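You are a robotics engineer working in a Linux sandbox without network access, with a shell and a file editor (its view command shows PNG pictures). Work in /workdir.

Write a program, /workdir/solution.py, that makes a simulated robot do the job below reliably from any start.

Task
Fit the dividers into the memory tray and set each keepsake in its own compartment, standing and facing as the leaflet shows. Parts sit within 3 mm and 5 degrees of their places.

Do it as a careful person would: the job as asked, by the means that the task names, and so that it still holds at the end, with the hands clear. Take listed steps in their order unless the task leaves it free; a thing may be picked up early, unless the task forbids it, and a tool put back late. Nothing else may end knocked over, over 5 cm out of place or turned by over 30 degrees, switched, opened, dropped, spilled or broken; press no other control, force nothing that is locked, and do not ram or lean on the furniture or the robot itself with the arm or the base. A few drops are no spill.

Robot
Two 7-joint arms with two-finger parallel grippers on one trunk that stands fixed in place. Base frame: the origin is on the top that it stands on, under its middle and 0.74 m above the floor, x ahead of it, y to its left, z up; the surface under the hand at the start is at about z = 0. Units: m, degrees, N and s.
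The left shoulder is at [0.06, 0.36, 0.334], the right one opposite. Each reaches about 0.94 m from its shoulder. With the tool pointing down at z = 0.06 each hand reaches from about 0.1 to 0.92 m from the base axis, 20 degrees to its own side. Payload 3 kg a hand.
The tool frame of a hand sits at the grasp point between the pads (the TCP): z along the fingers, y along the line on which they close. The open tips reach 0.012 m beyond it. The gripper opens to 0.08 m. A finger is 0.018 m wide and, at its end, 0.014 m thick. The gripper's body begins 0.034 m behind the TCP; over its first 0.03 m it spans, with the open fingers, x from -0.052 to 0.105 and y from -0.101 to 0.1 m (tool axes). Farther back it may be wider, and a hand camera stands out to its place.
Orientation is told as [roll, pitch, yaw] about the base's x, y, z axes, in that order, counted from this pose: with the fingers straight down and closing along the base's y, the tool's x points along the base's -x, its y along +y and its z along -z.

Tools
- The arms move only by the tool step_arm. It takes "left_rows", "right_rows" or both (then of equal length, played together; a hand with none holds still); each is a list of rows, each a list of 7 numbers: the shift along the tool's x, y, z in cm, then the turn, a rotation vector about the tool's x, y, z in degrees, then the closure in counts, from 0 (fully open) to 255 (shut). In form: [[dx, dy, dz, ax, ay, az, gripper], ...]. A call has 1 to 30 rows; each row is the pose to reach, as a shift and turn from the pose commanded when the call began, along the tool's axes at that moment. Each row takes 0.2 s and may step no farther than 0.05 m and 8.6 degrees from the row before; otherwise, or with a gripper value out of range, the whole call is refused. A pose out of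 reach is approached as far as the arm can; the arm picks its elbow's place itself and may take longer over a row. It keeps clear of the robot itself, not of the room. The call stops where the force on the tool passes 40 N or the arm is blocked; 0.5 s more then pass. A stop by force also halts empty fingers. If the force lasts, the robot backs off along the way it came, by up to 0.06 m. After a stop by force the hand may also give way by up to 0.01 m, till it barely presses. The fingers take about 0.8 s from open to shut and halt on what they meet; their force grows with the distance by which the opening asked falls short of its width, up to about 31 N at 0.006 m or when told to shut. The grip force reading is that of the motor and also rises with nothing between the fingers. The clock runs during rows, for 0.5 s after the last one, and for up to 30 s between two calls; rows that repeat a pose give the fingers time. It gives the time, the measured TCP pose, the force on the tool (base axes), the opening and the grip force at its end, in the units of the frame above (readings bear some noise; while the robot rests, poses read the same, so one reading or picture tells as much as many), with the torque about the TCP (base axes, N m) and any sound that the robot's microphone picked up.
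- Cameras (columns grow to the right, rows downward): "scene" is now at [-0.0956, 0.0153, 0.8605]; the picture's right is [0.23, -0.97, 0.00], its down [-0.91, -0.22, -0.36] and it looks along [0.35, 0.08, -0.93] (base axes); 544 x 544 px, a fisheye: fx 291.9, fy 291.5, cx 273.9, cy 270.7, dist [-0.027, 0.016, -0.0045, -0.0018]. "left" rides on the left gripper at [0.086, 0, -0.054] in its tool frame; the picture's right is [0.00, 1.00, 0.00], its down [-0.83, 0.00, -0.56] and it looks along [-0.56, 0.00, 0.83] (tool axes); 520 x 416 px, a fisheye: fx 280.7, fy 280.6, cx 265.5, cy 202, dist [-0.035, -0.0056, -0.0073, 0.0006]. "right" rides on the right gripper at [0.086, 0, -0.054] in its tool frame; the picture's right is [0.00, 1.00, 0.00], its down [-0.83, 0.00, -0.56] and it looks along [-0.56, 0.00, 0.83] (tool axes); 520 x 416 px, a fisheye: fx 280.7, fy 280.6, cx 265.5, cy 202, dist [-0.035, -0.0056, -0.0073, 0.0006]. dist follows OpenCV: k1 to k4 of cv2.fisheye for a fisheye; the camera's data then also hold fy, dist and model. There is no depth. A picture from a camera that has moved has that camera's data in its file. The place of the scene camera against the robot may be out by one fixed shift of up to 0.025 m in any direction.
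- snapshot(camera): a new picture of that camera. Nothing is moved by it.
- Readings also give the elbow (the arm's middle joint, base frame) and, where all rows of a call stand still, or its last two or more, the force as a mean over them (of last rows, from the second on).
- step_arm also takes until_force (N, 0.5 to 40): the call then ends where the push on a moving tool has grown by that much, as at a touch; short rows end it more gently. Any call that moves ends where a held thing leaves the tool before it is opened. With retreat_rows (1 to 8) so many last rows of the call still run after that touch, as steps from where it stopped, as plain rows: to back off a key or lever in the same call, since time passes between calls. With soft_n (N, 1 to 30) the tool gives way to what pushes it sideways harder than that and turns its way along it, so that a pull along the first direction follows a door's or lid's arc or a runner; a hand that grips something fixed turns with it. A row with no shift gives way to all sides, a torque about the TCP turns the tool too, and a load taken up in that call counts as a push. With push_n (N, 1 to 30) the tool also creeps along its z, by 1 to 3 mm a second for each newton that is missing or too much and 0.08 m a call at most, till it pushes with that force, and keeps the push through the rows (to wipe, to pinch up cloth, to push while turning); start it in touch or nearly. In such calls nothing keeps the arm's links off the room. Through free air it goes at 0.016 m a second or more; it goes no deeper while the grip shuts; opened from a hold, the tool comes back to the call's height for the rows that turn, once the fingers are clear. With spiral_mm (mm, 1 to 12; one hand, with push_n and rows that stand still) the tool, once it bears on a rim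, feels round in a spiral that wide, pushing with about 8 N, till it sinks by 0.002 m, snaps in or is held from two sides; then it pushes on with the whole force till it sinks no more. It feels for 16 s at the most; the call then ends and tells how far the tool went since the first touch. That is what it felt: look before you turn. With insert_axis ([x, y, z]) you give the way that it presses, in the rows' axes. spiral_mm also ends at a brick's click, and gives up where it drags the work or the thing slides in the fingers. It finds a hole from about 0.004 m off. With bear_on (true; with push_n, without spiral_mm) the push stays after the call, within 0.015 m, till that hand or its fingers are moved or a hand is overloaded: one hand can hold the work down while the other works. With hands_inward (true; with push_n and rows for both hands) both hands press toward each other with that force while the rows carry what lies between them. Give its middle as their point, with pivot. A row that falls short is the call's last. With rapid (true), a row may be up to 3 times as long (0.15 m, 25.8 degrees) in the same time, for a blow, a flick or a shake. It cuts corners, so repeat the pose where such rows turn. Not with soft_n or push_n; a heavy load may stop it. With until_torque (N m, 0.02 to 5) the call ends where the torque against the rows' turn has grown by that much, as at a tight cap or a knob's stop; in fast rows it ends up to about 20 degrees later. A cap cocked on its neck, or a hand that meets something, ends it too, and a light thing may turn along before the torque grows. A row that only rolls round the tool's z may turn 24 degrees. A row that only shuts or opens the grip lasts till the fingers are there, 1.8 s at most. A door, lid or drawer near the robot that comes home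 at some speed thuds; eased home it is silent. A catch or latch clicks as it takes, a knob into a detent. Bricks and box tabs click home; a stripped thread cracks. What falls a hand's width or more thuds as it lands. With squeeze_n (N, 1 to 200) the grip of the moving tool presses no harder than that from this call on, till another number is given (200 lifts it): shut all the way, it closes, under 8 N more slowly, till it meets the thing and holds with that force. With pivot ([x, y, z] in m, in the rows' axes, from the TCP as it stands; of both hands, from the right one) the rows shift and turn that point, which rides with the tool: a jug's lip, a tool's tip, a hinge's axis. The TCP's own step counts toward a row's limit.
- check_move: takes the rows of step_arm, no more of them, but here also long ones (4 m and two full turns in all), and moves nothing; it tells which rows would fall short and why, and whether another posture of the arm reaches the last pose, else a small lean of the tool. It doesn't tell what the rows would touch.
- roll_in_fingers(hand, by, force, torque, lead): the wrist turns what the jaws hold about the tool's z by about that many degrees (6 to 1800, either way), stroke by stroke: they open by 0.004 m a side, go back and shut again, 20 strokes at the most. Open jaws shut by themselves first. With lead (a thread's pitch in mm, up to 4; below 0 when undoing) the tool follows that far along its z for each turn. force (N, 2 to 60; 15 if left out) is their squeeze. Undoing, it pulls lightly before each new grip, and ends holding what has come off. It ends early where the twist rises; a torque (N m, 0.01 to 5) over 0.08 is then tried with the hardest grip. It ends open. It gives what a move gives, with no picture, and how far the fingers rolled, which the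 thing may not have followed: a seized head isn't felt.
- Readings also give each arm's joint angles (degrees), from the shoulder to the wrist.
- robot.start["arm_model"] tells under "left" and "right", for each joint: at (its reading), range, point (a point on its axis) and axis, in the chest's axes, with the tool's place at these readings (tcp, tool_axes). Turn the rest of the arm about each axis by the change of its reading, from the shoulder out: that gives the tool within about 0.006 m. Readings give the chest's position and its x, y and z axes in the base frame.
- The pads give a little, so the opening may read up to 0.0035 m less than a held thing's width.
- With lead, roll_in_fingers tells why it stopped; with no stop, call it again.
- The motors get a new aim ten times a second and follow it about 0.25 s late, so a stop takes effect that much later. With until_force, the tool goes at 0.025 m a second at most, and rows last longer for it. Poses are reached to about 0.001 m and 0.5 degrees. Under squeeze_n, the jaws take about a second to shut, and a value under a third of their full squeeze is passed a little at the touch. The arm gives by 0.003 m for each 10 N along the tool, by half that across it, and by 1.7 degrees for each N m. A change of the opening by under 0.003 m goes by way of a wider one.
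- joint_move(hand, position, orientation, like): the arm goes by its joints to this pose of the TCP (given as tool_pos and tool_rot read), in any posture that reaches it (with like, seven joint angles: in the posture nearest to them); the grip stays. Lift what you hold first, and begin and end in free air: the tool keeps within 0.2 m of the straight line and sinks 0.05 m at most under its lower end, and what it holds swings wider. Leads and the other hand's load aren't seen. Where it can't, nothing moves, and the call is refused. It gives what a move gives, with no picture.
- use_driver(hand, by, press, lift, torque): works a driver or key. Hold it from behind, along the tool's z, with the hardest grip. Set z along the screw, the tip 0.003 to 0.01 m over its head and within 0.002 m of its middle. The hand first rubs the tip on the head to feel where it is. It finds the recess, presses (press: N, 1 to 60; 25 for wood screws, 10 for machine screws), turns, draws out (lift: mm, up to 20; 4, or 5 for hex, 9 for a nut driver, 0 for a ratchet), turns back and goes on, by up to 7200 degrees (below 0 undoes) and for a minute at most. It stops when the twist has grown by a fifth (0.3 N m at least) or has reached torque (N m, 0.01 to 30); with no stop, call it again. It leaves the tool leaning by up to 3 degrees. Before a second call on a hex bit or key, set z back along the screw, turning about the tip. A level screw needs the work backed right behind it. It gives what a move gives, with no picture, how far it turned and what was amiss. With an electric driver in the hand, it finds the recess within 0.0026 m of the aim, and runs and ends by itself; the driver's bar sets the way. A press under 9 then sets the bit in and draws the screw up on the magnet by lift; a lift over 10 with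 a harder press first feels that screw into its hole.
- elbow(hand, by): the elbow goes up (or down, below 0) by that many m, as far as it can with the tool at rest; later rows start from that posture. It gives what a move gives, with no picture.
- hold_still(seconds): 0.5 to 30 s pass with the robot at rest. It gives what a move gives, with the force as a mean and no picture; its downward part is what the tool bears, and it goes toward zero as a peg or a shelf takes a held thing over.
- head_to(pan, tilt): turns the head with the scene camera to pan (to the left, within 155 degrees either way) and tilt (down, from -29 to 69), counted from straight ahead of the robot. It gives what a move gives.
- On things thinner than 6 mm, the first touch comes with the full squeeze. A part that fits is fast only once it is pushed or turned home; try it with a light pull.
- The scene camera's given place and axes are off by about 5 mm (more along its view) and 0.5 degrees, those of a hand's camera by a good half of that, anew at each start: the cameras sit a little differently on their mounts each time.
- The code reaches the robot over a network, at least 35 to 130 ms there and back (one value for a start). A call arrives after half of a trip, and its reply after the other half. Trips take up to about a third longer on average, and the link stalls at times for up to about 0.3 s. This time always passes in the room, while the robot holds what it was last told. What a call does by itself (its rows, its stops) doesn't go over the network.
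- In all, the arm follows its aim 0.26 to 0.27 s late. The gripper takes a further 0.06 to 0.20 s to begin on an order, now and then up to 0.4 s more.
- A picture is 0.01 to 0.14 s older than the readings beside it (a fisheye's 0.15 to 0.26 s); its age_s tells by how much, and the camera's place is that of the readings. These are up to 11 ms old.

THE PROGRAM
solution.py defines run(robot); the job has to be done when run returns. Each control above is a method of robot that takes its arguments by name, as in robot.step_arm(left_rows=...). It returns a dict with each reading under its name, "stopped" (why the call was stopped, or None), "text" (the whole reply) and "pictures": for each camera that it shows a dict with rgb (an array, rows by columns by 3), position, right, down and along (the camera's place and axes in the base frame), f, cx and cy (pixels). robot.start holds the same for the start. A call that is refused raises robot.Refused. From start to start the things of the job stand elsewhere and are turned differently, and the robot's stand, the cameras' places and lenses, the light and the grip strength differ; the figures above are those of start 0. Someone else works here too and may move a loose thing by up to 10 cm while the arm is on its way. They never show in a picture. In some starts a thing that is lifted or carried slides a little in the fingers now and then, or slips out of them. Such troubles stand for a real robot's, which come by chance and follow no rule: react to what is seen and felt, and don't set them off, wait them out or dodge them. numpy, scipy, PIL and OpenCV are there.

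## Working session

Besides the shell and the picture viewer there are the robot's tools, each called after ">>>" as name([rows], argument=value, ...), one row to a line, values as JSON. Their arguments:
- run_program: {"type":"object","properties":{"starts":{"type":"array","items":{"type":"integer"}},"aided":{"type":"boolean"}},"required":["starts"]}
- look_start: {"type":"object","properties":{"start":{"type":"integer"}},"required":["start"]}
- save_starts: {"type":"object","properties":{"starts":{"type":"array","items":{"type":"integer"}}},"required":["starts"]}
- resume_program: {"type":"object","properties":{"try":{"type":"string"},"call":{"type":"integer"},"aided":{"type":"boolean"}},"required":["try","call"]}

Start 0 reads:
t: 0.0
left_tool_pos: [0.5047, 0.242, 0.2687]
left_tool_rot: [0.0, 0.0, 0.0]
left_force: [-0.2, -0.3, 0.6]
left_moment: [0.02, 0.01, 0.02]
left_grip_width: 0.0801
left_grasp_force: 0.1
left_joint angles: [6.9, -10.4, 7.9, 140.3, 1.8, 50.0, 13.4]
left_elbow: [0.0819, 0.3436, 0.6596]
right_tool_pos: [0.5, -0.2253, 0.2758]
right_tool_rot: [0.0, 0.0, 0.0]
right_force: [0.3, -0.2, 0.1]
right_moment: [-0.02, -0.05, -0.01]
right_grip_width: 0.0799
right_grasp_force: 0.0
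right_joint angles: [3.4, -11.1, 13.4, 139.7, 3.3, 51.1, 14.5]
right_elbow: [0.0762, -0.3398, 0.6598]
chest position: [-0.0, 0.0, 0.3341]
chest axes: [[1.0, -0.0002, 0.0], [0.0002, 1.0, 0.0], [0.0, 0.0, 1.0]]
head pan, tilt: [13.4, 68.8]
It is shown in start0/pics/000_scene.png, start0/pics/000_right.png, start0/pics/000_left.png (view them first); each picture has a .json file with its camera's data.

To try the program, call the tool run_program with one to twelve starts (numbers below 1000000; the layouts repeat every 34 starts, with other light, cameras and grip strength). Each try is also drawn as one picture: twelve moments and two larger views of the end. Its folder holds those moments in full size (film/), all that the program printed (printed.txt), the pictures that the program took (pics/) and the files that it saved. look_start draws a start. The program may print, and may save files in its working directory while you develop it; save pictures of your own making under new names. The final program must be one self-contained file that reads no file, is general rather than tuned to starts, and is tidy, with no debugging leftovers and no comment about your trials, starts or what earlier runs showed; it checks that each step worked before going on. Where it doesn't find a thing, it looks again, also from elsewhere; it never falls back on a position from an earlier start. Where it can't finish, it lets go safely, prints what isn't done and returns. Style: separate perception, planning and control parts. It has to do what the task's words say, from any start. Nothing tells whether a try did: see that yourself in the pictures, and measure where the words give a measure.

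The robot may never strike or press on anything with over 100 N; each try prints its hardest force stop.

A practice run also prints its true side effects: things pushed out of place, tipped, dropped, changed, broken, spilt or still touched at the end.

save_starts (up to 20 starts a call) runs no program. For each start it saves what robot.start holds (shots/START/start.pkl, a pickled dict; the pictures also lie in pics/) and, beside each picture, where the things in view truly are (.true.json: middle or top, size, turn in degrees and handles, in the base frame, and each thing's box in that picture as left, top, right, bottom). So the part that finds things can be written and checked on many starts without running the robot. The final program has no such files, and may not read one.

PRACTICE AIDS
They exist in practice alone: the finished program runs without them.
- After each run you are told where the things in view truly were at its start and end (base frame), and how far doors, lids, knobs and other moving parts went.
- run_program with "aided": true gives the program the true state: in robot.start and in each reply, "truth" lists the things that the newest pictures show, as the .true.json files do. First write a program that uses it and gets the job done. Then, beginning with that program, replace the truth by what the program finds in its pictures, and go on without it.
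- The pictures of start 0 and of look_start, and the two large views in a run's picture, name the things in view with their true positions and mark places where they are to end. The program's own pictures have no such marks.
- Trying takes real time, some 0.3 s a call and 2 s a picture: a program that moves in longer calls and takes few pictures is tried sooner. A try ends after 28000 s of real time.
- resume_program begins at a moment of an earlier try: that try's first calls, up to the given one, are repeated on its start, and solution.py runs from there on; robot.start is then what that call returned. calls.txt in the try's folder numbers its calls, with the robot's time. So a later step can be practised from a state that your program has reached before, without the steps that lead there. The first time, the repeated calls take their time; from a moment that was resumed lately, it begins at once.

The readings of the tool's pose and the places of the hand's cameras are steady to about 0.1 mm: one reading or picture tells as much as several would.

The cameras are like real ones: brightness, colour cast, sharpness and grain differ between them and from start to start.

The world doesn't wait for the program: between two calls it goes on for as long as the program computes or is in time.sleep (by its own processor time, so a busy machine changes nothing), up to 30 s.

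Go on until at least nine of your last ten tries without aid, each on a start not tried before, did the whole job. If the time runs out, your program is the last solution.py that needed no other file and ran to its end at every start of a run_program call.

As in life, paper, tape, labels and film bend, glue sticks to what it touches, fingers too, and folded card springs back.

```bash
cd /workdir; ls -laR . | head -50; cat start0/pics/*.json; nproc; python3 -c "import cv2, numpy, scipy; print(cv2.__version__, numpy.__version__, scipy.__version__)"
```

```text
.:
total 16
drwxr-xr-x  4 agent agent 4096 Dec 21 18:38 .
drwxr-xr-x 22 root  root  4096 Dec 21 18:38 ..
drwxr-xr-x  2 agent agent 4096 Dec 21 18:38 pics
drwxr-xr-x  3 agent agent 4096 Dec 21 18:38 start0

./pics:
total 8
drwxr-xr-x 2 agent agent 4096 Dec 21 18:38 .
drwxr-xr-x 4 agent agent 4096 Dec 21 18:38 ..

./start0:
total 12
drwxr-xr-x 3 agent agent 4096 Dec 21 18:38 .
drwxr-xr-x 4 agent agent 4096 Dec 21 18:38 ..
drwxr-xr-x 2 agent agent 4096 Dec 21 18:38 pics

./start0/pics:
total 976
drwxr-xr-x 2 agent agent   4096 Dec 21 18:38 .
drwxr-xr-x 3 agent agent   4096 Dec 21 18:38 ..
-rw-r--r-- 1 agent agent    272 Jan  1  1970 000_left.json
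-rw-r--r-- 1 agent agent 302804 Jan  1  1970 000_left.png
-rw-r--r-- 1 agent agent    261 Jan  1  1970 000_right.json
-rw-r--r-- 1 agent agent 255921 Jan  1  1970 000_right.png
-rw-r--r-- 1 agent agent    274 Jan  1  1970 000_scene.json
-rw-r--r-- 1 agent agent 414671 Jan  1  1970 000_scene.png
{"position": [0.4186, 0.2427, 0.3221], "right": [-0.0003, 1.0, 0.0001], "down": [0.8273, 0.0003, 0.5617], "along": [0.5617, 0.0002, -0.8273], "f": 280.7, "cx": 265.5, "cy": 202.0, "fy": 280.6, "dist": [-0.035, -0.0056, -0.0073, 0.0006], "model": "fisheye", "age_s": 0.208}{"position": [0.4131, -0.2242, 0.3299], "right": [0.0, 1.0, 0.0], "down": [0.8272, -0.0, 0.5618], "along": [0.5618, 0.0, -0.8272], "f": 280.7, "cx": 265.5, "cy": 202.0, "fy": 280.6, "dist": [-0.035, -0.0056, -0.0073, 0.0006], "model": "fisheye", "age_s": 0.167}{"position": [-0.0956, 0.0153, 0.8605], "right": [0.2312, -0.9729, 0.0], "down": [-0.9068, -0.2155, -0.3624], "along": [0.3525, 0.0838, -0.932], "f": 291.9, "cx": 273.9, "cy": 270.7, "fy": 291.5, "dist": [-0.027, 0.016, -0.0045, -0.0018], "model": "fisheye", "age_s": 0.237}2
4.12.0 2.3.5 1.16.1
```

View /workdir/start0/pics/000_scene.png

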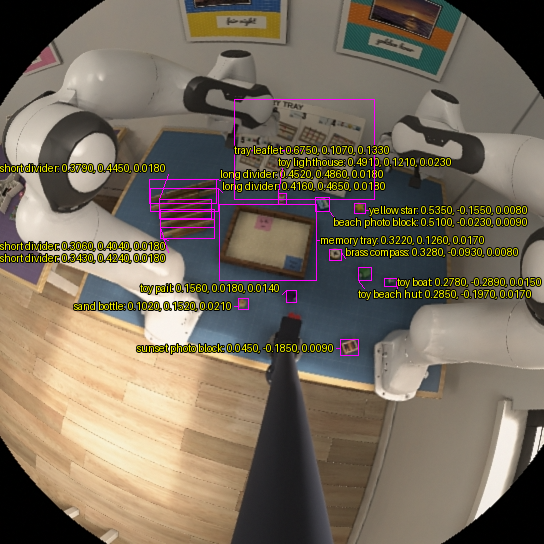

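View /workdir/start0/pics/000_right.png

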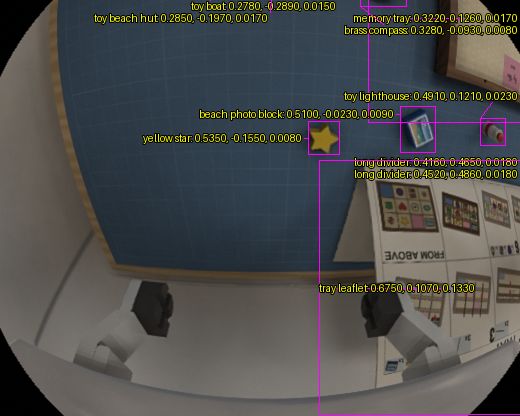

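View /workdir/start0/pics/000_left.png

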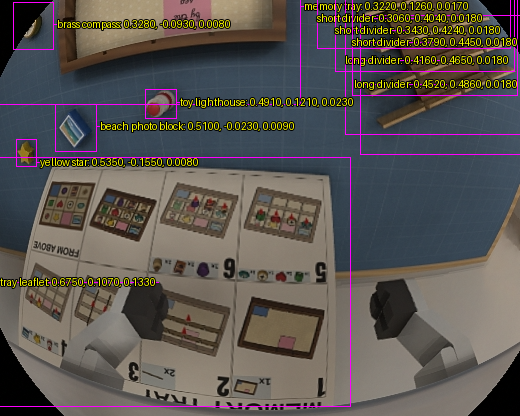

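>>> save_starts(starts=[0,1,2,3,4,5,6,7,8,9,10,11,12,13,14,15,16,17,18,19])

```text
shots/0: start.pkl, pics/000_scene.true.json, pics/000_right.true.json, pics/000_left.true.json
shots/1: start.pkl, pics/000_scene.true.json, pics/000_right.true.json, pics/000_left.true.json
shots/2: start.pkl, pics/000_scene.true.json, pics/000_right.true.json, pics/000_left.true.json
shots/3: start.pkl, pics/000_scene.true.json, pics/000_right.true.json, pics/000_left.true.json
shots/4: start.pkl, pics/000_scene.true.json, pics/000_right.true.json, pics/000_left.true.json
shots/5: start.pkl, pics/000_scene.true.json, pics/000_right.true.json, pics/000_left.true.json
shots/6: start.pkl, pics/000_scene.true.json, pics/000_right.true.json, pics/000_left.true.json
shots/7: start.pkl, pics/000_scene.true.json, pics/000_right.true.json, pics/000_left.true.json
shots/8: start.pkl, pics/000_scene.true.json, pics/000_right.true.json, pics/000_left.true.json
shots/9: start.pkl, pics/000_scene.true.json, pics/000_right.true.json, pics/000_left.true.json
shots/10: start.pkl, pics/000_scene.true.json, pics/000_right.true.json, pics/000_left.true.json
shots/11: start.pkl, pics/000_scene.true.json, pics/000_right.true.json, pics/000_left.true.json
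shots/12: start.pkl, pics/000_scene.true.json, pics/000_right.true.json, pics/000_left.true.json
shots/13: start.pkl, pics/000_scene.true.json, pics/000_right.true.json, pics/000_left.true.json
shots/14: start.pkl, pics/000_scene.true.json, pics/000_right.true.json, pics/000_left.true.json
shots/15: start.pkl, pics/000_scene.true.json, pics/000_right.true.json, pics/000_left.true.json
shots/16: start.pkl, pics/000_scene.true.json, pics/000_right.true.json, pics/000_left.true.json
shots/17: start.pkl, pics/000_scene.true.json, pics/000_right.true.json, pics/000_left.true.json
shots/18: start.pkl, pics/000_scene.true.json, pics/000_right.true.json, pics/000_left.true.json
shots/19: start.pkl, pics/000_scene.true.json, pics/000_right.true.json, pics/000_left.true.json
```

>>> save_starts(starts=[20,21,22,23,24,25,26,27,28,29,30,31,32,33,34,35,36,37,38,39])

```text
shots/20: start.pkl, pics/000_scene.true.json, pics/000_right.true.json, pics/000_left.true.json
shots/21: start.pkl, pics/000_scene.true.json, pics/000_right.true.json, pics/000_left.true.json
shots/22: start.pkl, pics/000_scene.true.json, pics/000_right.true.json, pics/000_left.true.json
shots/23: start.pkl, pics/000_scene.true.json, pics/000_right.true.json, pics/000_left.true.json
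shots/24: start.pkl, pics/000_scene.true.json, pics/000_right.true.json, pics/000_left.true.json
shots/25: start.pkl, pics/000_scene.true.json, pics/000_right.true.json, pics/000_left.true.json
shots/26: start.pkl, pics/000_scene.true.json, pics/000_right.true.json, pics/000_left.true.json
shots/27: start.pkl, pics/000_scene.true.json, pics/000_right.true.json, pics/000_left.true.json
shots/28: start.pkl, pics/000_scene.true.json, pics/000_right.true.json, pics/000_left.true.json
shots/29: start.pkl, pics/000_scene.true.json, pics/000_right.true.json, pics/000_left.true.json
shots/30: start.pkl, pics/000_scene.true.json, pics/000_right.true.json, pics/000_left.true.json
shots/31: start.pkl, pics/000_scene.true.json, pics/000_right.true.json, pics/000_left.true.json
shots/32: start.pkl, pics/000_scene.true.json, pics/000_right.true.json, pics/000_left.true.json
shots/33: start.pkl, pics/000_scene.true.json, pics/000_right.true.json, pics/000_left.true.json
shots/34: start.pkl, pics/000_scene.true.json, pics/000_right.true.json, pics/000_left.true.json
shots/35: start.pkl, pics/000_scene.true.json, pics/000_right.true.json, pics/000_left.true.json
shots/36: start.pkl, pics/000_scene.true.json, pics/000_right.true.json, pics/000_left.true.json
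shots/37: start.pkl, pics/000_scene.true.json, pics/000_right.true.json, pics/000_left.true.json
shots/38: start.pkl, pics/000_scene.true.json, pics/000_right.true.json, pics/000_left.true.json
shots/39: start.pkl, pics/000_scene.true.json, pics/000_right.true.json, pics/000_left.true.json
```

```bash
cd /workdir; ls -R shots/0; cat shots/0/pics/000_scene.true.json; echo; python3 -c "
import pickle
d=pickle.load(open('shots/0/start.pkl','rb'))
for k,v in d.items():
    if k=='pictures':
        for c,p in v.items(): print(c,{a:(b if a!='rgb' else b.shape) for a,b in p.items()})
    else: print(k,v)
"; free -g; pip list 2>/dev/null; which gcc g++
```

```text
shots/0:
pics
start.pkl

shots/0/pics:
000_left.json
000_left.png
000_left.true.json
000_right.json
000_right.png
000_right.true.json
000_scene.json
000_scene.png
000_scene.true.json
{"time_s": 0.0, "things": [{"name": "memory tray", "centre": [0.322, 0.126, 0.017], "size": [0.27, 0.208, 0.034], "yaw": -90.0, "tilt": 0, "foot_top_z": [0.0, 0.034], "box": [219, 204, 316, 280]}, {"name": "long divider", "centre": [0.416, 0.465, 0.018], "size": [0.252, 0.004, 0.024], "yaw": -61.0, "tilt": 0, "foot_top_z": [0.006, 0.03], "box": [150, 188, 218, 211]}, {"name": "long divider", "centre": [0.452, 0.486, 0.018], "size": [0.252, 0.004, 0.024], "yaw": -61.0, "tilt": 0, "foot_top_z": [0.006, 0.03], "box": [149, 179, 216, 203]}, {"name": "short divider", "centre": [0.306, 0.404, 0.018], "size": [0.19, 0.004, 0.024], "yaw": -61.0, "tilt": 0, "foot_top_z": [0.006, 0.03], "box": [160, 219, 214, 238]}, {"name": "short divider", "centre": [0.343, 0.424, 0.018], "size": [0.19, 0.004, 0.024], "yaw": -61.0, "tilt": 0, "foot_top_z": [0.006, 0.03], "box": [160, 209, 214, 227]}, {"name": "short divider", "centre": [0.379, 0.445, 0.018], "size":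 [0.19, 0.004, 0.024], "yaw": -61.0, "tilt": 0, "foot_top_z": [0.006, 0.03], "box": [159, 199, 211, 218]}, {"name": "beach photo block", "centre": [0.51, -0.023, 0.009], "size": [0.044, 0.034, 0.017], "yaw": 32.0, "tilt": 0, "foot_top_z": [0.0, 0.017], "box": [315, 197, 329, 211]}, {"name": "yellow star", "centre": [0.535, -0.155, 0.008], "size": [0.038, 0.036, 0.016], "yaw": -66.0, "tilt": 0, "foot_top_z": [0.0, 0.016], "box": [354, 203, 365, 213]}, {"name": "toy lighthouse", "centre": [0.491, 0.121, 0.023], "size": [0.026, 0.026, 0.046], "yaw": 137.0, "tilt": 0, "foot_top_z": [0.0, 0.046], "box": [278, 193, 286, 204]}, {"name": "toy boat", "centre": [0.278, -0.289, 0.015], "size": [0.042, 0.022, 0.03], "yaw": 113.0, "tilt": 0, "foot_top_z": [0.0, 0.03], "box": [384, 278, 396, 286]}, {"name": "brass compass", "centre": [0.328, -0.093, 0.008], "size": [0.036, 0.036, 0.016], "yaw": -16.0, "tilt": 0, "foot_top_z": [0.0, 0.016], "box": [329, 249, 341, 260]}, {"name": "toy beach hut", "centre": [0.285, -0.197, 0.017], "size": [0.03, 0.028, 0.033], "yaw": -138.0, "tilt": 0, "foot_top_z": [0.0, 0.033], "box": [358, 267, 371, 280]}, {"name": "sand bottle", "centre": [0.102, 0.152, 0.021], "size": [0.025, 0.025, 0.041], "yaw": -15.0, "tilt": 0, "foot_top_z": [0.0, 0.041], "box": [238, 298, 248, 309]}, {"name": "sunset photo block", "centre": [0.045, -0.185, 0.009], "size": [0.034, 0.044, 0.017], "yaw": -150.0, "tilt": 0, "foot_top_z": [0.0, 0.017], "box": [340, 339, 358, 355]}, {"name": "toy pail", "centre": [0.156, 0.018, 0.014], "size": [0.033, 0.033, 0.027], "yaw": -79.0, "tilt": 0, "foot_top_z": [0.0, 0.027], "box": [286, 290, 296, 302]}, {"name": "tray leaflet", "centre": [0.675, 0.107, 0.133], "size": [0.42, 0.193, 0.265], "yaw": -94.0, "tilt": 0, "foot_top_z": [0.0, 0.265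], "box": [234, 99, 374, 199]}]}
stopped None
text t: 0.0
left_tool_pos: [0.5047, 0.242, 0.2687]
left_tool_rot: [0.0, 0.0, 0.0]
left_force: [-0.2, -0.3, 0.6]
left_moment: [0.02, 0.01, 0.02]
left_grip_width: 0.0801
left_grasp_force: 0.1
left_joint angles: [6.9, -10.4, 7.9, 140.3, 1.8, 50.0, 13.4]
left_elbow: [0.0819, 0.3436, 0.6596]
right_tool_pos: [0.5, -0.2253, 0.2758]
right_tool_rot: [0.0, 0.0, 0.0]
right_force: [0.3, -0.2, 0.1]
right_moment: [-0.02, -0.05, -0.01]
right_grip_width: 0.0799
right_grasp_force: 0.0
right_joint angles: [3.4, -11.1, 13.4, 139.7, 3.3, 51.1, 14.5]
right_elbow: [0.0762, -0.3398, 0.6598]
chest position: [-0.0, 0.0, 0.3341]
chest axes: [[1.0, -0.0002, 0.0], [0.0002, 1.0, 0.0], [0.0, 0.0, 1.0]]
head pan, tilt: [13.4, 68.8]
t 0.0
left_tool_pos [0.5047, 0.242, 0.2687]
left_tool_rot [0.0, 0.0, 0.0]
left_force [-0.2, -0.3, 0.6]
left_moment [0.02, 0.01, 0.02]
left_grip_width 0.0801
left_grasp_force 0.1
left_joint angles [6.9, -10.4, 7.9, 140.3, 1.8, 50.0, 13.4]
left_elbow [0.0819, 0.3436, 0.6596]
right_tool_pos [0.5, -0.2253, 0.2758]
right_tool_rot [0.0, 0.0, 0.0]
right_force [0.3, -0.2, 0.1]
right_moment [-0.02, -0.05, -0.01]
right_grip_width 0.0799
right_grasp_force 0.0
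right_joint angles [3.4, -11.1, 13.4, 139.7, 3.3, 51.1, 14.5]
right_elbow [0.0762, -0.3398, 0.6598]
chest position [-0.0, 0.0, 0.3341]
chest axes [[1.0, -0.0002, 0.0], [0.0002, 1.0, 0.0], [0.0, 0.0, 1.0]]
head pan, tilt [13.4, 68.8]
scene {'position': array([-0.0956,  0.0153,  0.8605]), 'right': array([ 0.2312, -0.9729,  0.    ]), 'down': array([-0.9068, -0.2155, -0.3624]), 'along': array([ 0.3525,  0.0838, -0.932 ]), 'f': 291.9, 'cx': 273.9, 'cy': 270.7, 'fy': 291.5, 'dist': array([-0.027 ,  0.016 , -0.0045, -0.0018]), 'model': 'fisheye', 'age_s': 0.237, 'rgb': (544, 544, 3)}
right {'position': array([ 0.4131, -0.2242,  0.3299]), 'right': array([0., 1., 0.]), 'down': array([ 0.8272, -0.    ,  0.5618]), 'along': array([ 0.5618,  0.    , -0.8272]), 'f': 280.7, 'cx': 265.5, 'cy': 202.0, 'fy': 280.6, 'dist': array([-0.035 , -0.0056, -0.0073,  0.0006]), 'model': 'fisheye', 'age_s': 0.167, 'rgb': (416, 520, 3)}
left {'position': array([0.4186, 0.2427, 0.3221]), 'right': array([-3.e-04,  1.e+00,  1.e-04]), 'down': array([8.273e-01, 3.000e-04, 5.617e-01]), 'along': array([ 5.617e-01,  2.000e-04, -8.273e-01]), 'f': 280.7, 'cx': 265.5, 'cy': 202.0, 'fy': 280.6, 'dist': array([-0.035 , -0.0056, -0.0073,  0.0006]), 'model': 'fisheye', 'age_s': 0.208, 'rgb': (416, 520, 3)}
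arm_model {'left': {'at': [6.87, -10.36, 7.88, 140.27, 1.84, 50.01, 13.43], 'range': [[-164.0, 164.0], [-99.0, 99.0], [-164.0, 164.0], [6.0, 174.0], [-164.0, 164.0], [-33.0, 179.0], [-209.0, 119.0]], 'point': [[0.06, 0.36, 0.0], [0.06, 0.36, 0.0], [0.0036, 0.3668, 0.3109], [0.082, 0.346, 0.3256], [0.4191, 0.2627, 0.142], [0.4191, 0.2627, 0.142], [0.5047, 0.2423, 0.035]], 'axis': [[0.0, 0.0, -1.0], [0.1196, 0.9928, 0.0], [0.1786, -0.0215, -0.9837], [0.2523, 0.9673, 0.0246], [-0.7452, 0.178, 0.6427], [0.2323, 0.9726, 0.0], [0.0, 0.0, 1.0]], 'slides': [False, False, False, False, False, False, False], 'tcp': [0.5047, 0.2423, -0.065], 'tool_axes': [[-1.0, 0.0001, 0.0], [0.0001, 1.0, 0.0], [0.0, 0.0, -1.0]]}, 'right': {'at': [3.42, -11.11, 13.43, 139.73, 3.3, 51.13, 14.55], 'range': [[-164.0, 164.0], [-99.0, 99.0], [-164.0, 164.0], [6.0, 174.0], [-164.0, 164.0], [-33.0, 179.0], [-209.0, 119.0]], 'point': [[0.06, -0.36, 0.0], [0.06, -0.36, 0.0], [-0.0008, -0.3636, 0.3101], [0.0767, -0.3398, 0.3256], [0.4149, -0.2472, 0.1487], [0.4149, -0.2472, 0.1487], [0.5001, -0.2251, 0.0417]], 'axis': [[0.0, 0.0, 1.0], [-0.0596, 0.9982, 0.0], [-0.1923, -0.0115, 0.9813], [-0.2855, 0.9573, -0.0447], [0.7536, 0.1954, -0.6276], [-0.251, 0.968, 0.0], [-0.0001, 0.0, -1.0]], 'slides': [False, False, False, False, False, False, False], 'tcp': [0.5001, -0.2251, -0.0583], 'tool_axes': [[-1.0, 0.0002, 0.0001], [0.0002, 1.0, 0.0], [-0.0001, 0.0, -1.0]]}}
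               total        used        free      shared  buff/cache   available
Mem:               3           0           3           0           0           3
Swap:              0           0           0which: no gcc in (/usr/local/sbin:/usr/local/bin:/usr/sbin:/usr/bin:/sbin:/bin)
which: no g++ in (/usr/local/sbin:/usr/local/bin:/usr/sbin:/usr/bin:/sbin:/bin)
```

```bash
cd /workdir; python3 -c "
import json
for s in range(40):
    T={}
    for c in ['scene','left','right']:
        for t in json.load(open(f'shots/{s}/pics/000_{c}.true.json'))['things']:
            T[(t['name'],tuple(t['centre']))]=t
    if s<6:
        print('==',s)
        for k,t in T.items(): print('  ',t['name'],t['centre'],t['size'],t['yaw'],t['tilt'],[ (a,b) for a,b in t.items() if a not in ('name','centre','size','yaw','tilt','foot_top_z','box')])
"
python3 -c "
import pickle,cv2,numpy as np
ims=[]
for s in range(12):
    d=pickle.load(open(f'shots/{s}/start.pkl','rb'))
    ims.append(cv2.resize(d['pictures']['scene']['rgb'][60:420,80:470,::-1],None,fx=1.3,fy=1.3,interpolation=cv2.INTER_CUBIC))
cv2.imwrite('pics/m.png',np.vstack([np.hstack(ims[i*4:i*4+4]) for i in range(3)]))
"
```

```text
== 0
   memory tray [0.322, 0.126, 0.017] [0.27, 0.208, 0.034] -90.0 0 []
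   long divider [0.416, 0.465, 0.018] [0.252, 0.004, 0.024] -61.0 0 []
   long divider [0.452, 0.486, 0.018] [0.252, 0.004, 0.024] -61.0 0 []
   short divider [0.306, 0.404, 0.018] [0.19, 0.004, 0.024] -61.0 0 []
   short divider [0.343, 0.424, 0.018] [0.19, 0.004, 0.024] -61.0 0 []
   short divider [0.379, 0.445, 0.018] [0.19, 0.004, 0.024] -61.0 0 []
   beach photo block [0.51, -0.023, 0.009] [0.044, 0.034, 0.017] 32.0 0 []
   yellow star [0.535, -0.155, 0.008] [0.038, 0.036, 0.016] -66.0 0 []
   toy lighthouse [0.491, 0.121, 0.023] [0.026, 0.026, 0.046] 137.0 0 []
   toy boat [0.278, -0.289, 0.015] [0.042, 0.022, 0.03] 113.0 0 []
   brass compass [0.328, -0.093, 0.008] [0.036, 0.036, 0.016] -16.0 0 []
   toy beach hut [0.285, -0.197, 0.017] [0.03, 0.028, 0.033] -138.0 0 []
   sand bottle [0.102, 0.152, 0.021] [0.025, 0.025, 0.041] -15.0 0 []
   sunset photo block [0.045, -0.185, 0.009] [0.034, 0.044, 0.017] -150.0 0 []
   toy pail [0.156, 0.018, 0.014] [0.033, 0.033, 0.027] -79.0 0 []
   tray leaflet [0.675, 0.107, 0.133] [0.42, 0.193, 0.265] -94.0 0 []
== 1
   memory tray [0.352, 0.242, 0.017] [0.27, 0.208, 0.034] -1.0 0 []
   long divider [0.391, 0.498, 0.018] [0.252, 0.004, 0.024] -89.0 0 []
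   long divider [0.433, 0.498, 0.018] [0.252, 0.004, 0.024] -89.0 0 []
   short divider [0.265, 0.496, 0.018] [0.19, 0.004, 0.024] -89.0 0 []
   short divider [0.307, 0.496, 0.018] [0.19, 0.004, 0.024] -89.0 0 []
   short divider [0.349, 0.497, 0.018] [0.19, 0.004, 0.024] -89.0 0 []
   beach photo block [0.103, -0.019, 0.009] [0.044, 0.034, 0.017] 172.0 0 []
   yellow star [0.346, -0.141, 0.008] [0.038, 0.036, 0.016] 49.0 0 []
   toy lighthouse [0.303, -0.058, 0.023] [0.026, 0.026, 0.046] -73.0 0 []
   toy boat [0.384, -0.061, 0.015] [0.042, 0.022, 0.03] 41.0 0 []
   brass compass [0.364, 0.041, 0.008] [0.036, 0.036, 0.016] -20.0 0 []
   heart keepsake [0.284, 0.076, 0.008] [0.038, 0.034, 0.016] 44.0 0 []
   toy beach hut [0.512, -0.014, 0.017] [0.03, 0.028, 0.033] -100.0 0 []
   sand bottle [0.185, 0.157, 0.021] [0.025, 0.025, 0.041] -170.0 0 []
   sunset photo block [0.177, 0.015, 0.009] [0.034, 0.044, 0.017] -152.0 0 []
   toy pail [0.059, -0.177, 0.014] [0.033, 0.033, 0.027] -82.0 0 []
== 2
   memory tray [0.325, 0.185, 0.017] [0.27, 0.208, 0.034] -93.0 0 []
   long divider [0.437, 0.487, 0.018] [0.252, 0.004, 0.024] -97.0 0 []
   long divider [0.479, 0.482, 0.018] [0.252, 0.004, 0.024] -97.0 0 []
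   short divider [0.312, 0.502, 0.018] [0.19, 0.004, 0.024] -97.0 0 []
   short divider [0.354, 0.497, 0.018] [0.19, 0.004, 0.024] -97.0 0 []
   short divider [0.395, 0.492, 0.018] [0.19, 0.004, 0.024] -97.0 0 []
   beach photo block [0.507, -0.09, 0.009] [0.044, 0.034, 0.017] 149.0 0 []
   yellow star [0.142, -0.209, 0.008] [0.038, 0.036, 0.016] -168.0 0 []
   toy lighthouse [0.42, -0.047, 0.023] [0.026, 0.026, 0.046] 170.0 0 []
   toy boat [0.141, 0.014, 0.015] [0.042, 0.022, 0.03] 63.0 0 []
   brass compass [0.488, 0.12, 0.008] [0.036, 0.036, 0.016] 20.0 0 []
   heart keepsake [0.392, -0.177, 0.008] [0.038, 0.034, 0.016] -170.0 0 []
   toy beach hut [0.284, 0.009, 0.017] [0.03, 0.028, 0.033] -70.0 0 []
   sand bottle [0.494, 0.057, 0.021] [0.025, 0.025, 0.041] 14.0 0 []
   sunset photo block [0.245, -0.073, 0.009] [0.034, 0.044, 0.017] -136.0 0 []
   toy pail [0.315, -0.061, 0.014] [0.033, 0.033, 0.027] 23.0 0 []
== 3
   memory tray [0.4, 0.052, 0.017] [0.27, 0.208, 0.034] -101.0 0 []
   long divider [0.366, 0.4, 0.018] [0.252, 0.004, 0.024] -80.0 0 []
   long divider [0.407, 0.407, 0.018] [0.252, 0.004, 0.024] -80.0 0 []
   short divider [0.242, 0.377, 0.018] [0.19, 0.004, 0.024] -80.0 0 []
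   short divider [0.283, 0.385, 0.018] [0.19, 0.004, 0.024] -80.0 0 []
   short divider [0.324, 0.392, 0.018] [0.19, 0.004, 0.024] -80.0 0 []
   beach photo block [0.267, -0.387, 0.009] [0.044, 0.034, 0.017] 110.0 0 []
   yellow star [0.331, -0.314, 0.008] [0.038, 0.036, 0.016] -6.0 0 []
   toy lighthouse [0.178, -0.067, 0.023] [0.026, 0.026, 0.046] 151.0 0 []
   toy boat [0.379, -0.41, 0.015] [0.042, 0.022, 0.03] -161.0 0 []
   brass compass [0.226, -0.217, 0.008] [0.036, 0.036, 0.016] 131.0 0 []
   heart keepsake [0.204, -0.131, 0.008] [0.038, 0.034, 0.016] 131.0 0 []
   toy beach hut [0.076, -0.195, 0.017] [0.03, 0.028, 0.033] -100.0 0 []
   sand bottle [0.086, -0.065, 0.021] [0.025, 0.025, 0.041] 112.0 0 []
   sunset photo block [0.436, -0.235, 0.009] [0.034, 0.044, 0.017] -42.0 0 []
   toy pail [0.342, -0.176, 0.014] [0.033, 0.033, 0.027] 82.0 0 []
== 4
   memory tray [0.373, 0.211, 0.017] [0.27, 0.208, 0.034] 172.0 0 []
   long divider [0.364, 0.569, 0.018] [0.252, 0.004, 0.024] -70.0 0 []
   long divider [0.403, 0.584, 0.018] [0.252, 0.004, 0.024] -70.0 0 []
   short divider [0.245, 0.526, 0.018] [0.19, 0.004, 0.024] -70.0 0 []
   short divider [0.285, 0.54, 0.018] [0.19, 0.004, 0.024] -70.0 0 []
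   short divider [0.324, 0.555, 0.018] [0.19, 0.004, 0.024] -70.0 0 []
   beach photo block [0.32, -0.205, 0.009] [0.044, 0.034, 0.017] -130.0 0 []
   yellow star [0.157, -0.022, 0.008] [0.038, 0.036, 0.016] -142.0 0 []
   toy lighthouse [0.36, -0.137, 0.023] [0.026, 0.026, 0.046] 101.0 0 []
   toy boat [0.287, -0.072, 0.015] [0.042, 0.022, 0.03] -32.0 0 []
   brass compass [0.088, -0.214, 0.008] [0.036, 0.036, 0.016] -66.0 0 []
   heart keepsake [0.471, 0.03, 0.008] [0.038, 0.034, 0.016] 41.0 0 []
   toy beach hut [0.227, 0.029, 0.017] [0.03, 0.028, 0.033] 163.0 0 []
   sand bottle [0.332, -0.007, 0.021] [0.025, 0.025, 0.041] -105.0 0 []
   sunset photo block [0.146, 0.177, 0.009] [0.034, 0.044, 0.017] 81.0 0 []
   toy pail [0.157, -0.195, 0.014] [0.033, 0.033, 0.027] 155.0 0 []
== 5
   memory tray [0.357, 0.218, 0.017] [0.27, 0.208, 0.034] -90.0 0 []
   long divider [0.45, 0.51, 0.018] [0.252, 0.004, 0.024] -91.0 0 []
   long divider [0.492, 0.509, 0.018] [0.252, 0.004, 0.024] -91.0 0 []
   short divider [0.324, 0.513, 0.018] [0.19, 0.004, 0.024] -91.0 0 []
   short divider [0.366, 0.512, 0.018] [0.19, 0.004, 0.024] -91.0 0 []
   short divider [0.408, 0.511, 0.018] [0.19, 0.004, 0.024] -91.0 0 []
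   beach photo block [0.611, 0.024, 0.009] [0.044, 0.034, 0.017] 55.0 0 []
   yellow star [0.457, -0.191, 0.008] [0.038, 0.036, 0.016] 61.0 0 []
   toy lighthouse [0.308, 0.033, 0.023] [0.026, 0.026, 0.046] 87.0 0 []
   toy boat [0.535, 0.003, 0.015] [0.042, 0.022, 0.03] 118.0 0 []
   brass compass [0.232, 0.04, 0.008] [0.036, 0.036, 0.016] 38.0 0 []
   heart keepsake [0.174, 0.313, 0.008] [0.038, 0.034, 0.016] -99.0 0 []
   toy beach hut [0.503, 0.155, 0.017] [0.03, 0.028, 0.033] -50.0 0 []
   sand bottle [0.459, 0.023, 0.021] [0.025, 0.025, 0.041] 8.0 0 []
   sunset photo block [0.021, -0.101, 0.009] [0.034, 0.044, 0.017] -141.0 0 []
   toy pail [0.371, -0.079, 0.014] [0.033, 0.033, 0.027] 150.0 0 []
```

View /workdir/pics/m.png

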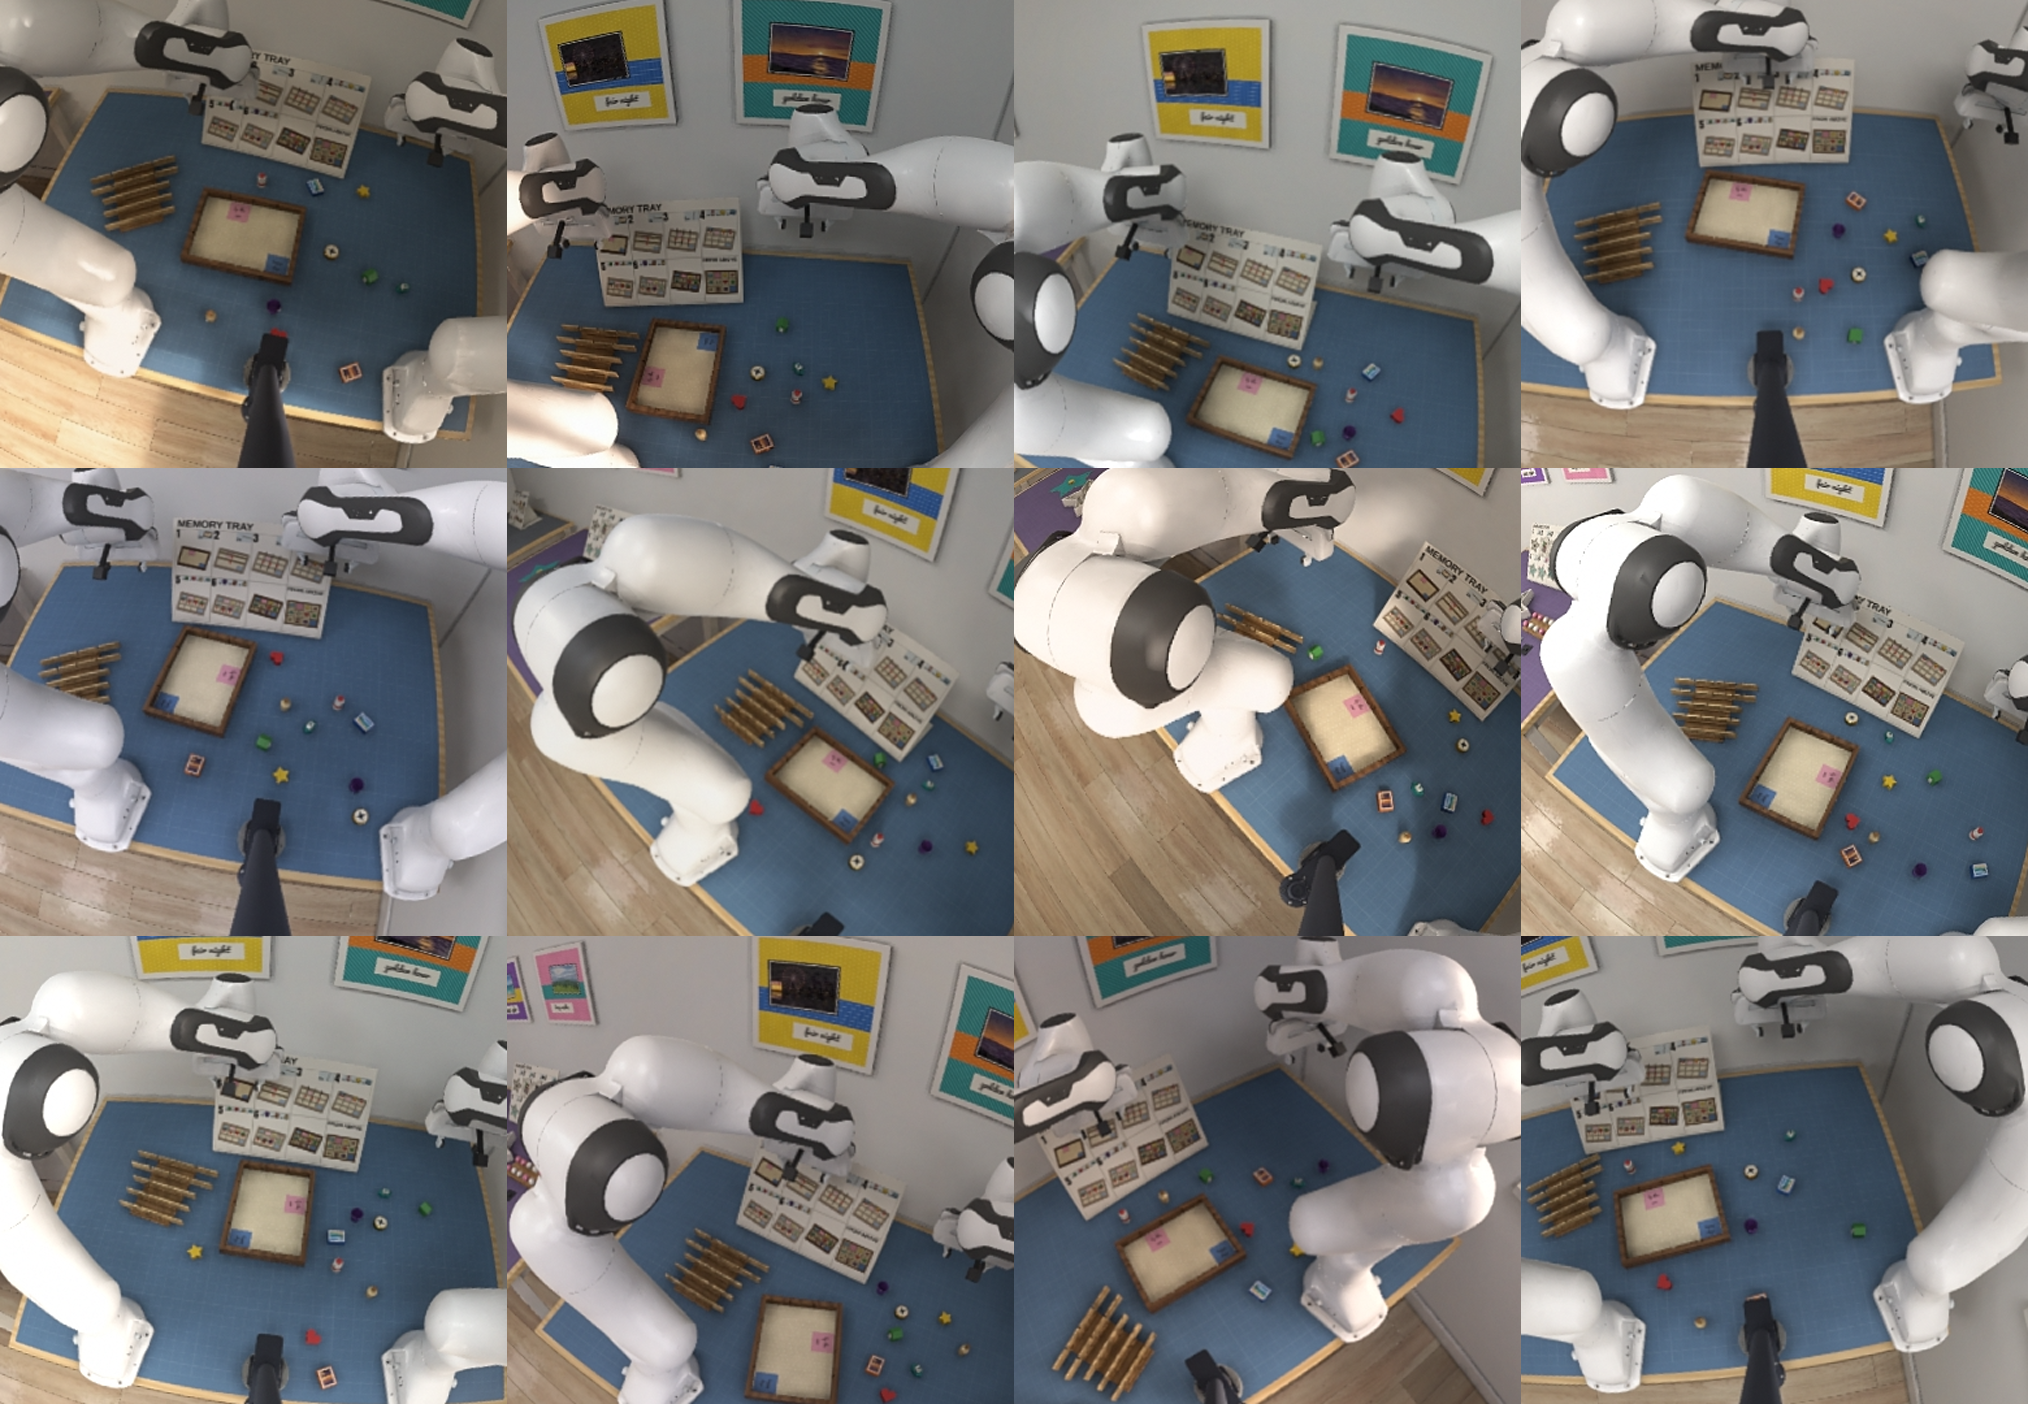

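```bash
cd /workdir; cat > /workdir/truth_all.py <<'E'
import json
def truth(s):
    T={}
    for c in ['scene','left','right']:
        for t in json.load(open(f'/workdir/shots/{s}/pics/000_{c}.true.json'))['things']:
            T[(t['name'],tuple(t['centre']))]=t
    return list(T.values())
E
python3 -c "
from truth_all import *
import pickle, numpy as np
names=set()
for s in range(40):
    T=truth(s); names|={t['name'] for t in T}
    d=pickle.load(open(f'shots/{s}/start.pkl','rb'))
    g=lambda n:[t for t in T if t['name']==n]
    tr=g('memory tray')[0]; lf=g('tray leaflet'); dv=g('long divider')+g('short divider')
    ks=[t for t in T if t['name'] not in('memory tray','tray leaflet','long divider','short divider')]
    K=np.array([k['centre'] for k in ks])
    print(s,'tray',tr['centre'][:2],tr['yaw'],'leaf',(lf[0]['centre'][:2],lf[0]['yaw']) if lf else None,'div',len(dv),np.mean([d_['centre'][:2] for d_ in dv],0).round(2),dv[0]['yaw'],'n',len(ks),K.min(0)[:2],K.max(0)[:2],d['head pan, tilt'],d['chest position'],d['left_tool_pos'],d['right_tool_pos'])
print(names)
"
python3 -c "
import pickle,cv2,numpy as np
ims=[]
for s in range(12):
    d=pickle.load(open(f'shots/{s}/start.pkl','rb'))
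    ims.append(d['pictures']['left']['rgb'][::-1,::-1,::-1])
cv2.imwrite('pics/m.png',np.vstack([np.hstack(ims[i*4:i*4+4]) for i in range(3)]))
"
```

```text
0 tray [0.322, 0.126] -90.0 leaf ([0.675, 0.107], -94.0) div 5 [0.38 0.44] -61.0 n 9 [ 0.045 -0.289] [0.535 0.152] [13.4, 68.8] [-0.0, 0.0, 0.3341] [0.5047, 0.242, 0.2687] [0.5, -0.2253, 0.2758]
1 tray [0.352, 0.242] -1.0 leaf None div 5 [0.35 0.5 ] -89.0 n 10 [ 0.059 -0.177] [0.512 0.157] [5.1, 48.4] [0.0001, -0.0001, 0.3341] [0.4875, 0.4622, 0.3129] [0.5769, -0.0443, 0.3189]
2 tray [0.325, 0.185] -93.0 leaf None div 5 [0.4  0.49] -97.0 n 10 [ 0.141 -0.209] [0.507 0.12 ] [16.9, 44.9] [-0.0001, 0.0001, 0.334] [0.4769, 0.473, 0.3314] [0.5298, -0.0215, 0.3341]
3 tray [0.4, 0.052] -101.0 leaf None div 5 [0.32 0.39] -80.0 n 10 [ 0.076 -0.41 ] [ 0.436 -0.065] [-1.1, 68.8] [-0.0001, -0.0001, 0.334] [0.6038, -0.0045, 0.2832] [0.4826, -0.5057, 0.2969]
4 tray [0.373, 0.211] 172.0 leaf None div 5 [0.32 0.55] -70.0 n 10 [ 0.088 -0.214] [0.471 0.177] [9.6, 68.8] [-0.0001, 0.0, 0.3341] [0.5116, 0.4101, 0.2593] [0.5511, -0.0476, 0.2885]
5 tray [0.357, 0.218] -90.0 leaf None div 5 [0.41 0.51] -91.0 n 10 [ 0.021 -0.191] [0.611 0.313] [42.6, 56.3] [0.0001, 0.0002, 0.334] [0.4424, 0.343, 0.3174] [0.5548, -0.0753, 0.3383]
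6 tray [0.275, 0.2] -106.0 leaf None div 5 [0.26 0.54] -73.0 n 10 [ 0.183 -0.238] [0.53  0.395] [47.5, 68.8] [-0.0, 0.0, 0.334] [0.3526, 0.4904, 0.3307] [0.5717, 0.0112, 0.2473]
7 tray [0.305, 0.181] -177.0 leaf None div 5 [0.36 0.5 ] -67.0 n 10 [ 0.181 -0.337] [0.532 0.144] [30.1, 58.6] [-0.0002, 0.0002, 0.3339] [0.56, 0.3034, 0.265] [0.5476, -0.229, 0.2563]
8 tray [0.41, 0.034] 177.0 leaf None div 5 [0.44 0.33] -102.0 n 10 [ 0.006 -0.397] [0.509 0.204] [7.4, 59.8] [0.0001, 0.0003, 0.334] [0.5967, 0.1396, 0.265] [0.4794, -0.3789, 0.2793]
9 tray [0.252, 0.116] -161.0 leaf None div 5 [0.35 0.41] -94.0 n 10 [ 0.084 -0.296] [ 0.514 -0.021] [27.9, 48.2] [-0.0001, -0.0002, 0.3341] [0.538, 0.2505, 0.3024] [0.5082, -0.1689, 0.2515]
10 tray [0.336, -0.09] -90.0 leaf None div 5 [0.21 0.18] -62.0 n 10 [ 0.14  -0.551] [ 0.508 -0.011] [-34.4, 60.2] [-0.0, 0.0, 0.334] [0.5669, -0.0637, 0.2922] [0.4425, -0.5321, 0.3515]
11 tray [0.326, 0.191] -82.0 leaf ([0.667, 0.241], -89.0) div 5 [0.43 0.49] -73.0 n 9 [ 0.055 -0.263] [0.527 0.299] [-8.4, 65.1] [-0.0, 0.0001, 0.3341] [0.5187, 0.2716, 0.2684] [0.6153, -0.1308, 0.3067]
12 tray [0.383, 0.209] -7.0 leaf None div 5 [0.32 0.53] -110.0 n 10 [ 0.042 -0.169] [0.55  0.261] [7.3, 68.8] [0.0, 0.0001, 0.334] [0.471, 0.4789, 0.3004] [0.6817, -0.0245, 0.267]
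13 tray [0.332, 0.168] -93.0 leaf None div 5 [0.32 0.52] -111.0 n 10 [ 0.162 -0.192] [0.53  0.266] [22.1, 68.8] [-0.0001, -0.0001, 0.334] [0.4442, 0.4006, 0.3159] [0.5871, -0.0297, 0.3152]
14 tray [0.395, 0.119] -170.0 leaf None div 5 [0.37 0.45] -78.0 n 10 [ 0.063 -0.347] [0.504 0.056] [21.7, 62.6] [-0.0, 0.0002, 0.3341] [0.604, 0.3306, 0.3403] [0.5569, -0.1635, 0.2992]
15 tray [0.354, 0.216] -90.0 leaf None div 5 [0.28 0.54] -121.0 n 10 [ 0.087 -0.174] [0.581 0.092] [-2.7, 59.9] [-0.0002, 0.0001, 0.3339] [0.4077, 0.4739, 0.2644] [0.4819, 0.0549, 0.2585]
16 tray [0.286, -0.24] -90.0 leaf None div 5 [0.19 0.06] -71.0 n 10 [ 0.032 -0.656] [ 0.432 -0.056] [-25.6, 68.8] [0.0001, -0.0, 0.3339] [0.5738, -0.0422, 0.2534] [0.0688, -0.7796, 0.2455]
17 tray [0.337, 0.156] -87.0 leaf None div 5 [0.43 0.48] -84.0 n 10 [ 0.129 -0.248] [0.53  0.165] [7.6, 68.8] [-0.0001, 0.0, 0.334] [0.5538, 0.4114, 0.2456] [0.5718, -0.1772, 0.3043]
18 tray [0.331, 0.011] -91.0 leaf None div 5 [0.32 0.34] -57.0 n 10 [ 0.173 -0.382] [0.55  0.082] [-15.7, 58.4] [-0.0, -0.0, 0.3341] [0.5547, 0.0532, 0.3084] [0.5181, -0.3295, 0.319]
19 tray [0.319, 0.223] -91.0 leaf ([0.638, 0.286], -97.0) div 3 [0.3  0.54] -101.0 n 11 [ 0.049 -0.202] [0.474 0.547] [22.0, 68.8] [-0.0, 0.0001, 0.3341] [0.5234, 0.4066, 0.2427] [0.6516, -0.1249, 0.3074]
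20 tray [0.31, 0.162] 179.0 leaf None div 5 [0.37 0.49] -104.0 n 10 [ 0.113 -0.271] [0.584 0.175] [30.3, 47.2] [0.0, 0.0, 0.3341] [0.6141, 0.3028, 0.3469] [0.4898, -0.2068, 0.2597]
21 tray [0.278, 0.126] -175.0 leaf None div 5 [0.36 0.41] -66.0 n 10 [ 0.153 -0.309] [0.586 0.168] [24.3, 48.2] [-0.0, -0.0, 0.3339] [0.4724, 0.3004, 0.2914] [0.5083, -0.1837, 0.3509]
22 tray [0.273, 0.044] -174.0 leaf None div 5 [0.31 0.3 ] -77.0 n 10 [ 0.22  -0.443] [0.542 0.002] [-10.7, 68.8] [-0.0001, 0.0, 0.334] [0.6443, 0.0405, 0.3131] [0.4849, -0.4015, 0.3438]
23 tray [0.341, 0.15] 1.0 leaf None div 5 [0.34 0.39] -76.0 n 10 [ 0.071 -0.299] [0.529 0.093] [13.3, 56.2] [0.0001, 0.0002, 0.334] [0.4456, 0.2866, 0.3512] [0.5424, -0.0372, 0.2719]
24 tray [0.361, 0.126] -90.0 leaf None div 5 [0.34 0.45] -99.0 n 10 [ 0.079 -0.194] [0.51  0.132] [41.0, 68.8] [-0.0001, 0.0001, 0.334] [0.4736, 0.2012, 0.3337] [0.6364, -0.1971, 0.3316]
25 tray [0.316, -0.197] -99.0 leaf None div 5 [0.25 0.14] -112.0 n 10 [ 0.112 -0.593] [ 0.535 -0.131] [2.3, 58.0] [-0.0002, 0.0001, 0.334] [0.5517, -0.0952, 0.2912] [0.4807, -0.5006, 0.3031]
26 tray [0.336, 0.01] -90.0 leaf None div 5 [0.32 0.33] -92.0 n 10 [ 0.149 -0.423] [ 0.554 -0.025] [-20.1, 55.7] [0.0, 0.0001, 0.334] [0.5774, 0.114, 0.2494] [0.4966, -0.3694, 0.2493]
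27 tray [0.368, -0.098] 91.0 leaf None div 5 [0.25 0.17] -68.0 n 10 [ 0.007 -0.552] [ 0.528 -0.008] [6.2, 50.5] [-0.0001, 0.0001, 0.334] [0.6099, -0.0266, 0.2724] [0.3812, -0.558, 0.2661]
28 tray [0.336, 0.11] -90.0 leaf None div 5 [0.37 0.42] -67.0 n 10 [ 0.101 -0.285] [0.494 0.202] [9.0, 49.7] [0.0002, 0.0001, 0.3339] [0.6242, 0.2769, 0.2864] [0.6321, -0.2293, 0.3142]
29 tray [0.329, 0.223] -90.0 leaf None div 5 [0.36 0.53] -105.0 n 10 [ 0.108 -0.226] [0.586 0.096] [33.7, 68.8] [0.0, 0.0, 0.3341] [0.5239, 0.4207, 0.2753] [0.5508, -0.1008, 0.2849]
30 tray [0.35, 0.097] -97.0 leaf None div 5 [0.37 0.39] -90.0 n 10 [ 0.125 -0.327] [0.538 0.142] [18.6, 55.9] [0.0001, -0.0001, 0.3341] [0.464, 0.2389, 0.3385] [0.5679, -0.1976, 0.2712]
31 tray [0.351, -0.033] -82.0 leaf None div 5 [0.3  0.29] -75.0 n 10 [ 0.138 -0.462] [ 0.537 -0.014] [21.4, 68.8] [-0.0001, -0.0, 0.3338] [0.5666, 0.0381, 0.352] [0.3996, -0.4349, 0.2676]
32 tray [0.288, -0.193] -92.0 leaf None div 5 [0.24 0.11] -87.0 n 10 [ 0.111 -0.624] [ 0.51  -0.169] [-42.4, 68.8] [-0.0, -0.0, 0.3338] [0.5516, -0.0955, 0.3334] [0.4399, -0.5079, 0.3348]
33 tray [0.359, 0.064] 96.0 leaf None div 5 [0.33 0.36] -95.0 n 10 [ 0.147 -0.356] [ 0.53  -0.035] [4.6, 68.8] [-0.0002, -0.0001, 0.334] [0.5926, 0.1457, 0.316] [0.5626, -0.2908, 0.2518]
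34 tray [0.322, 0.126] -90.0 leaf ([0.675, 0.107], -94.0) div 5 [0.38 0.44] -61.0 n 9 [ 0.045 -0.289] [0.535 0.152] [28.3, 68.8] [0.0, -0.0001, 0.3339] [0.5003, 0.2988, 0.2669] [0.6577, -0.2389, 0.2808]
35 tray [0.352, 0.242] -1.0 leaf None div 5 [0.35 0.5 ] -89.0 n 10 [ 0.059 -0.177] [0.512 0.157] [37.5, 56.6] [0.0, -0.0, 0.3339] [0.5069, 0.4409, 0.2914] [0.6662, -0.0317, 0.3371]
36 tray [0.325, 0.185] -93.0 leaf None div 5 [0.4  0.49] -97.0 n 10 [ 0.141 -0.209] [0.507 0.12 ] [34.9, 63.4] [-0.0001, -0.0001, 0.3339] [0.5039, 0.4443, 0.2568] [0.6705, -0.0802, 0.271]
37 tray [0.4, 0.052] -101.0 leaf None div 5 [0.32 0.39] -80.0 n 10 [ 0.075 -0.41 ] [ 0.436 -0.065] [11.0, 67.6] [0.0, -0.0001, 0.3341] [0.6382, -0.0095, 0.3104] [0.4882, -0.4265, 0.3363]
38 tray [0.373, 0.211] 172.0 leaf None div 5 [0.32 0.55] -70.0 n 10 [ 0.088 -0.214] [0.471 0.177] [42.4, 68.8] [-0.0001, 0.0, 0.3341] [0.4585, 0.3349, 0.3504] [0.6166, -0.134, 0.2657]
39 tray [0.357, 0.218] -90.0 leaf None div 5 [0.41 0.51] -91.0 n 10 [ 0.021 -0.191] [0.611 0.313] [31.2, 68.8] [0.0001, -0.0001, 0.334] [0.5158, 0.4305, 0.3216] [0.5736, -0.0678, 0.336]
{'sand bottle', 'memory tray', 'sunset photo block', 'yellow star', 'divider holder', 'beach photo block', 'toy beach hut', 'brass compass', 'toy lighthouse', 'heart keepsake', 'long divider', 'toy boat', 'short divider', 'tray leaflet', 'toy pail'}
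```

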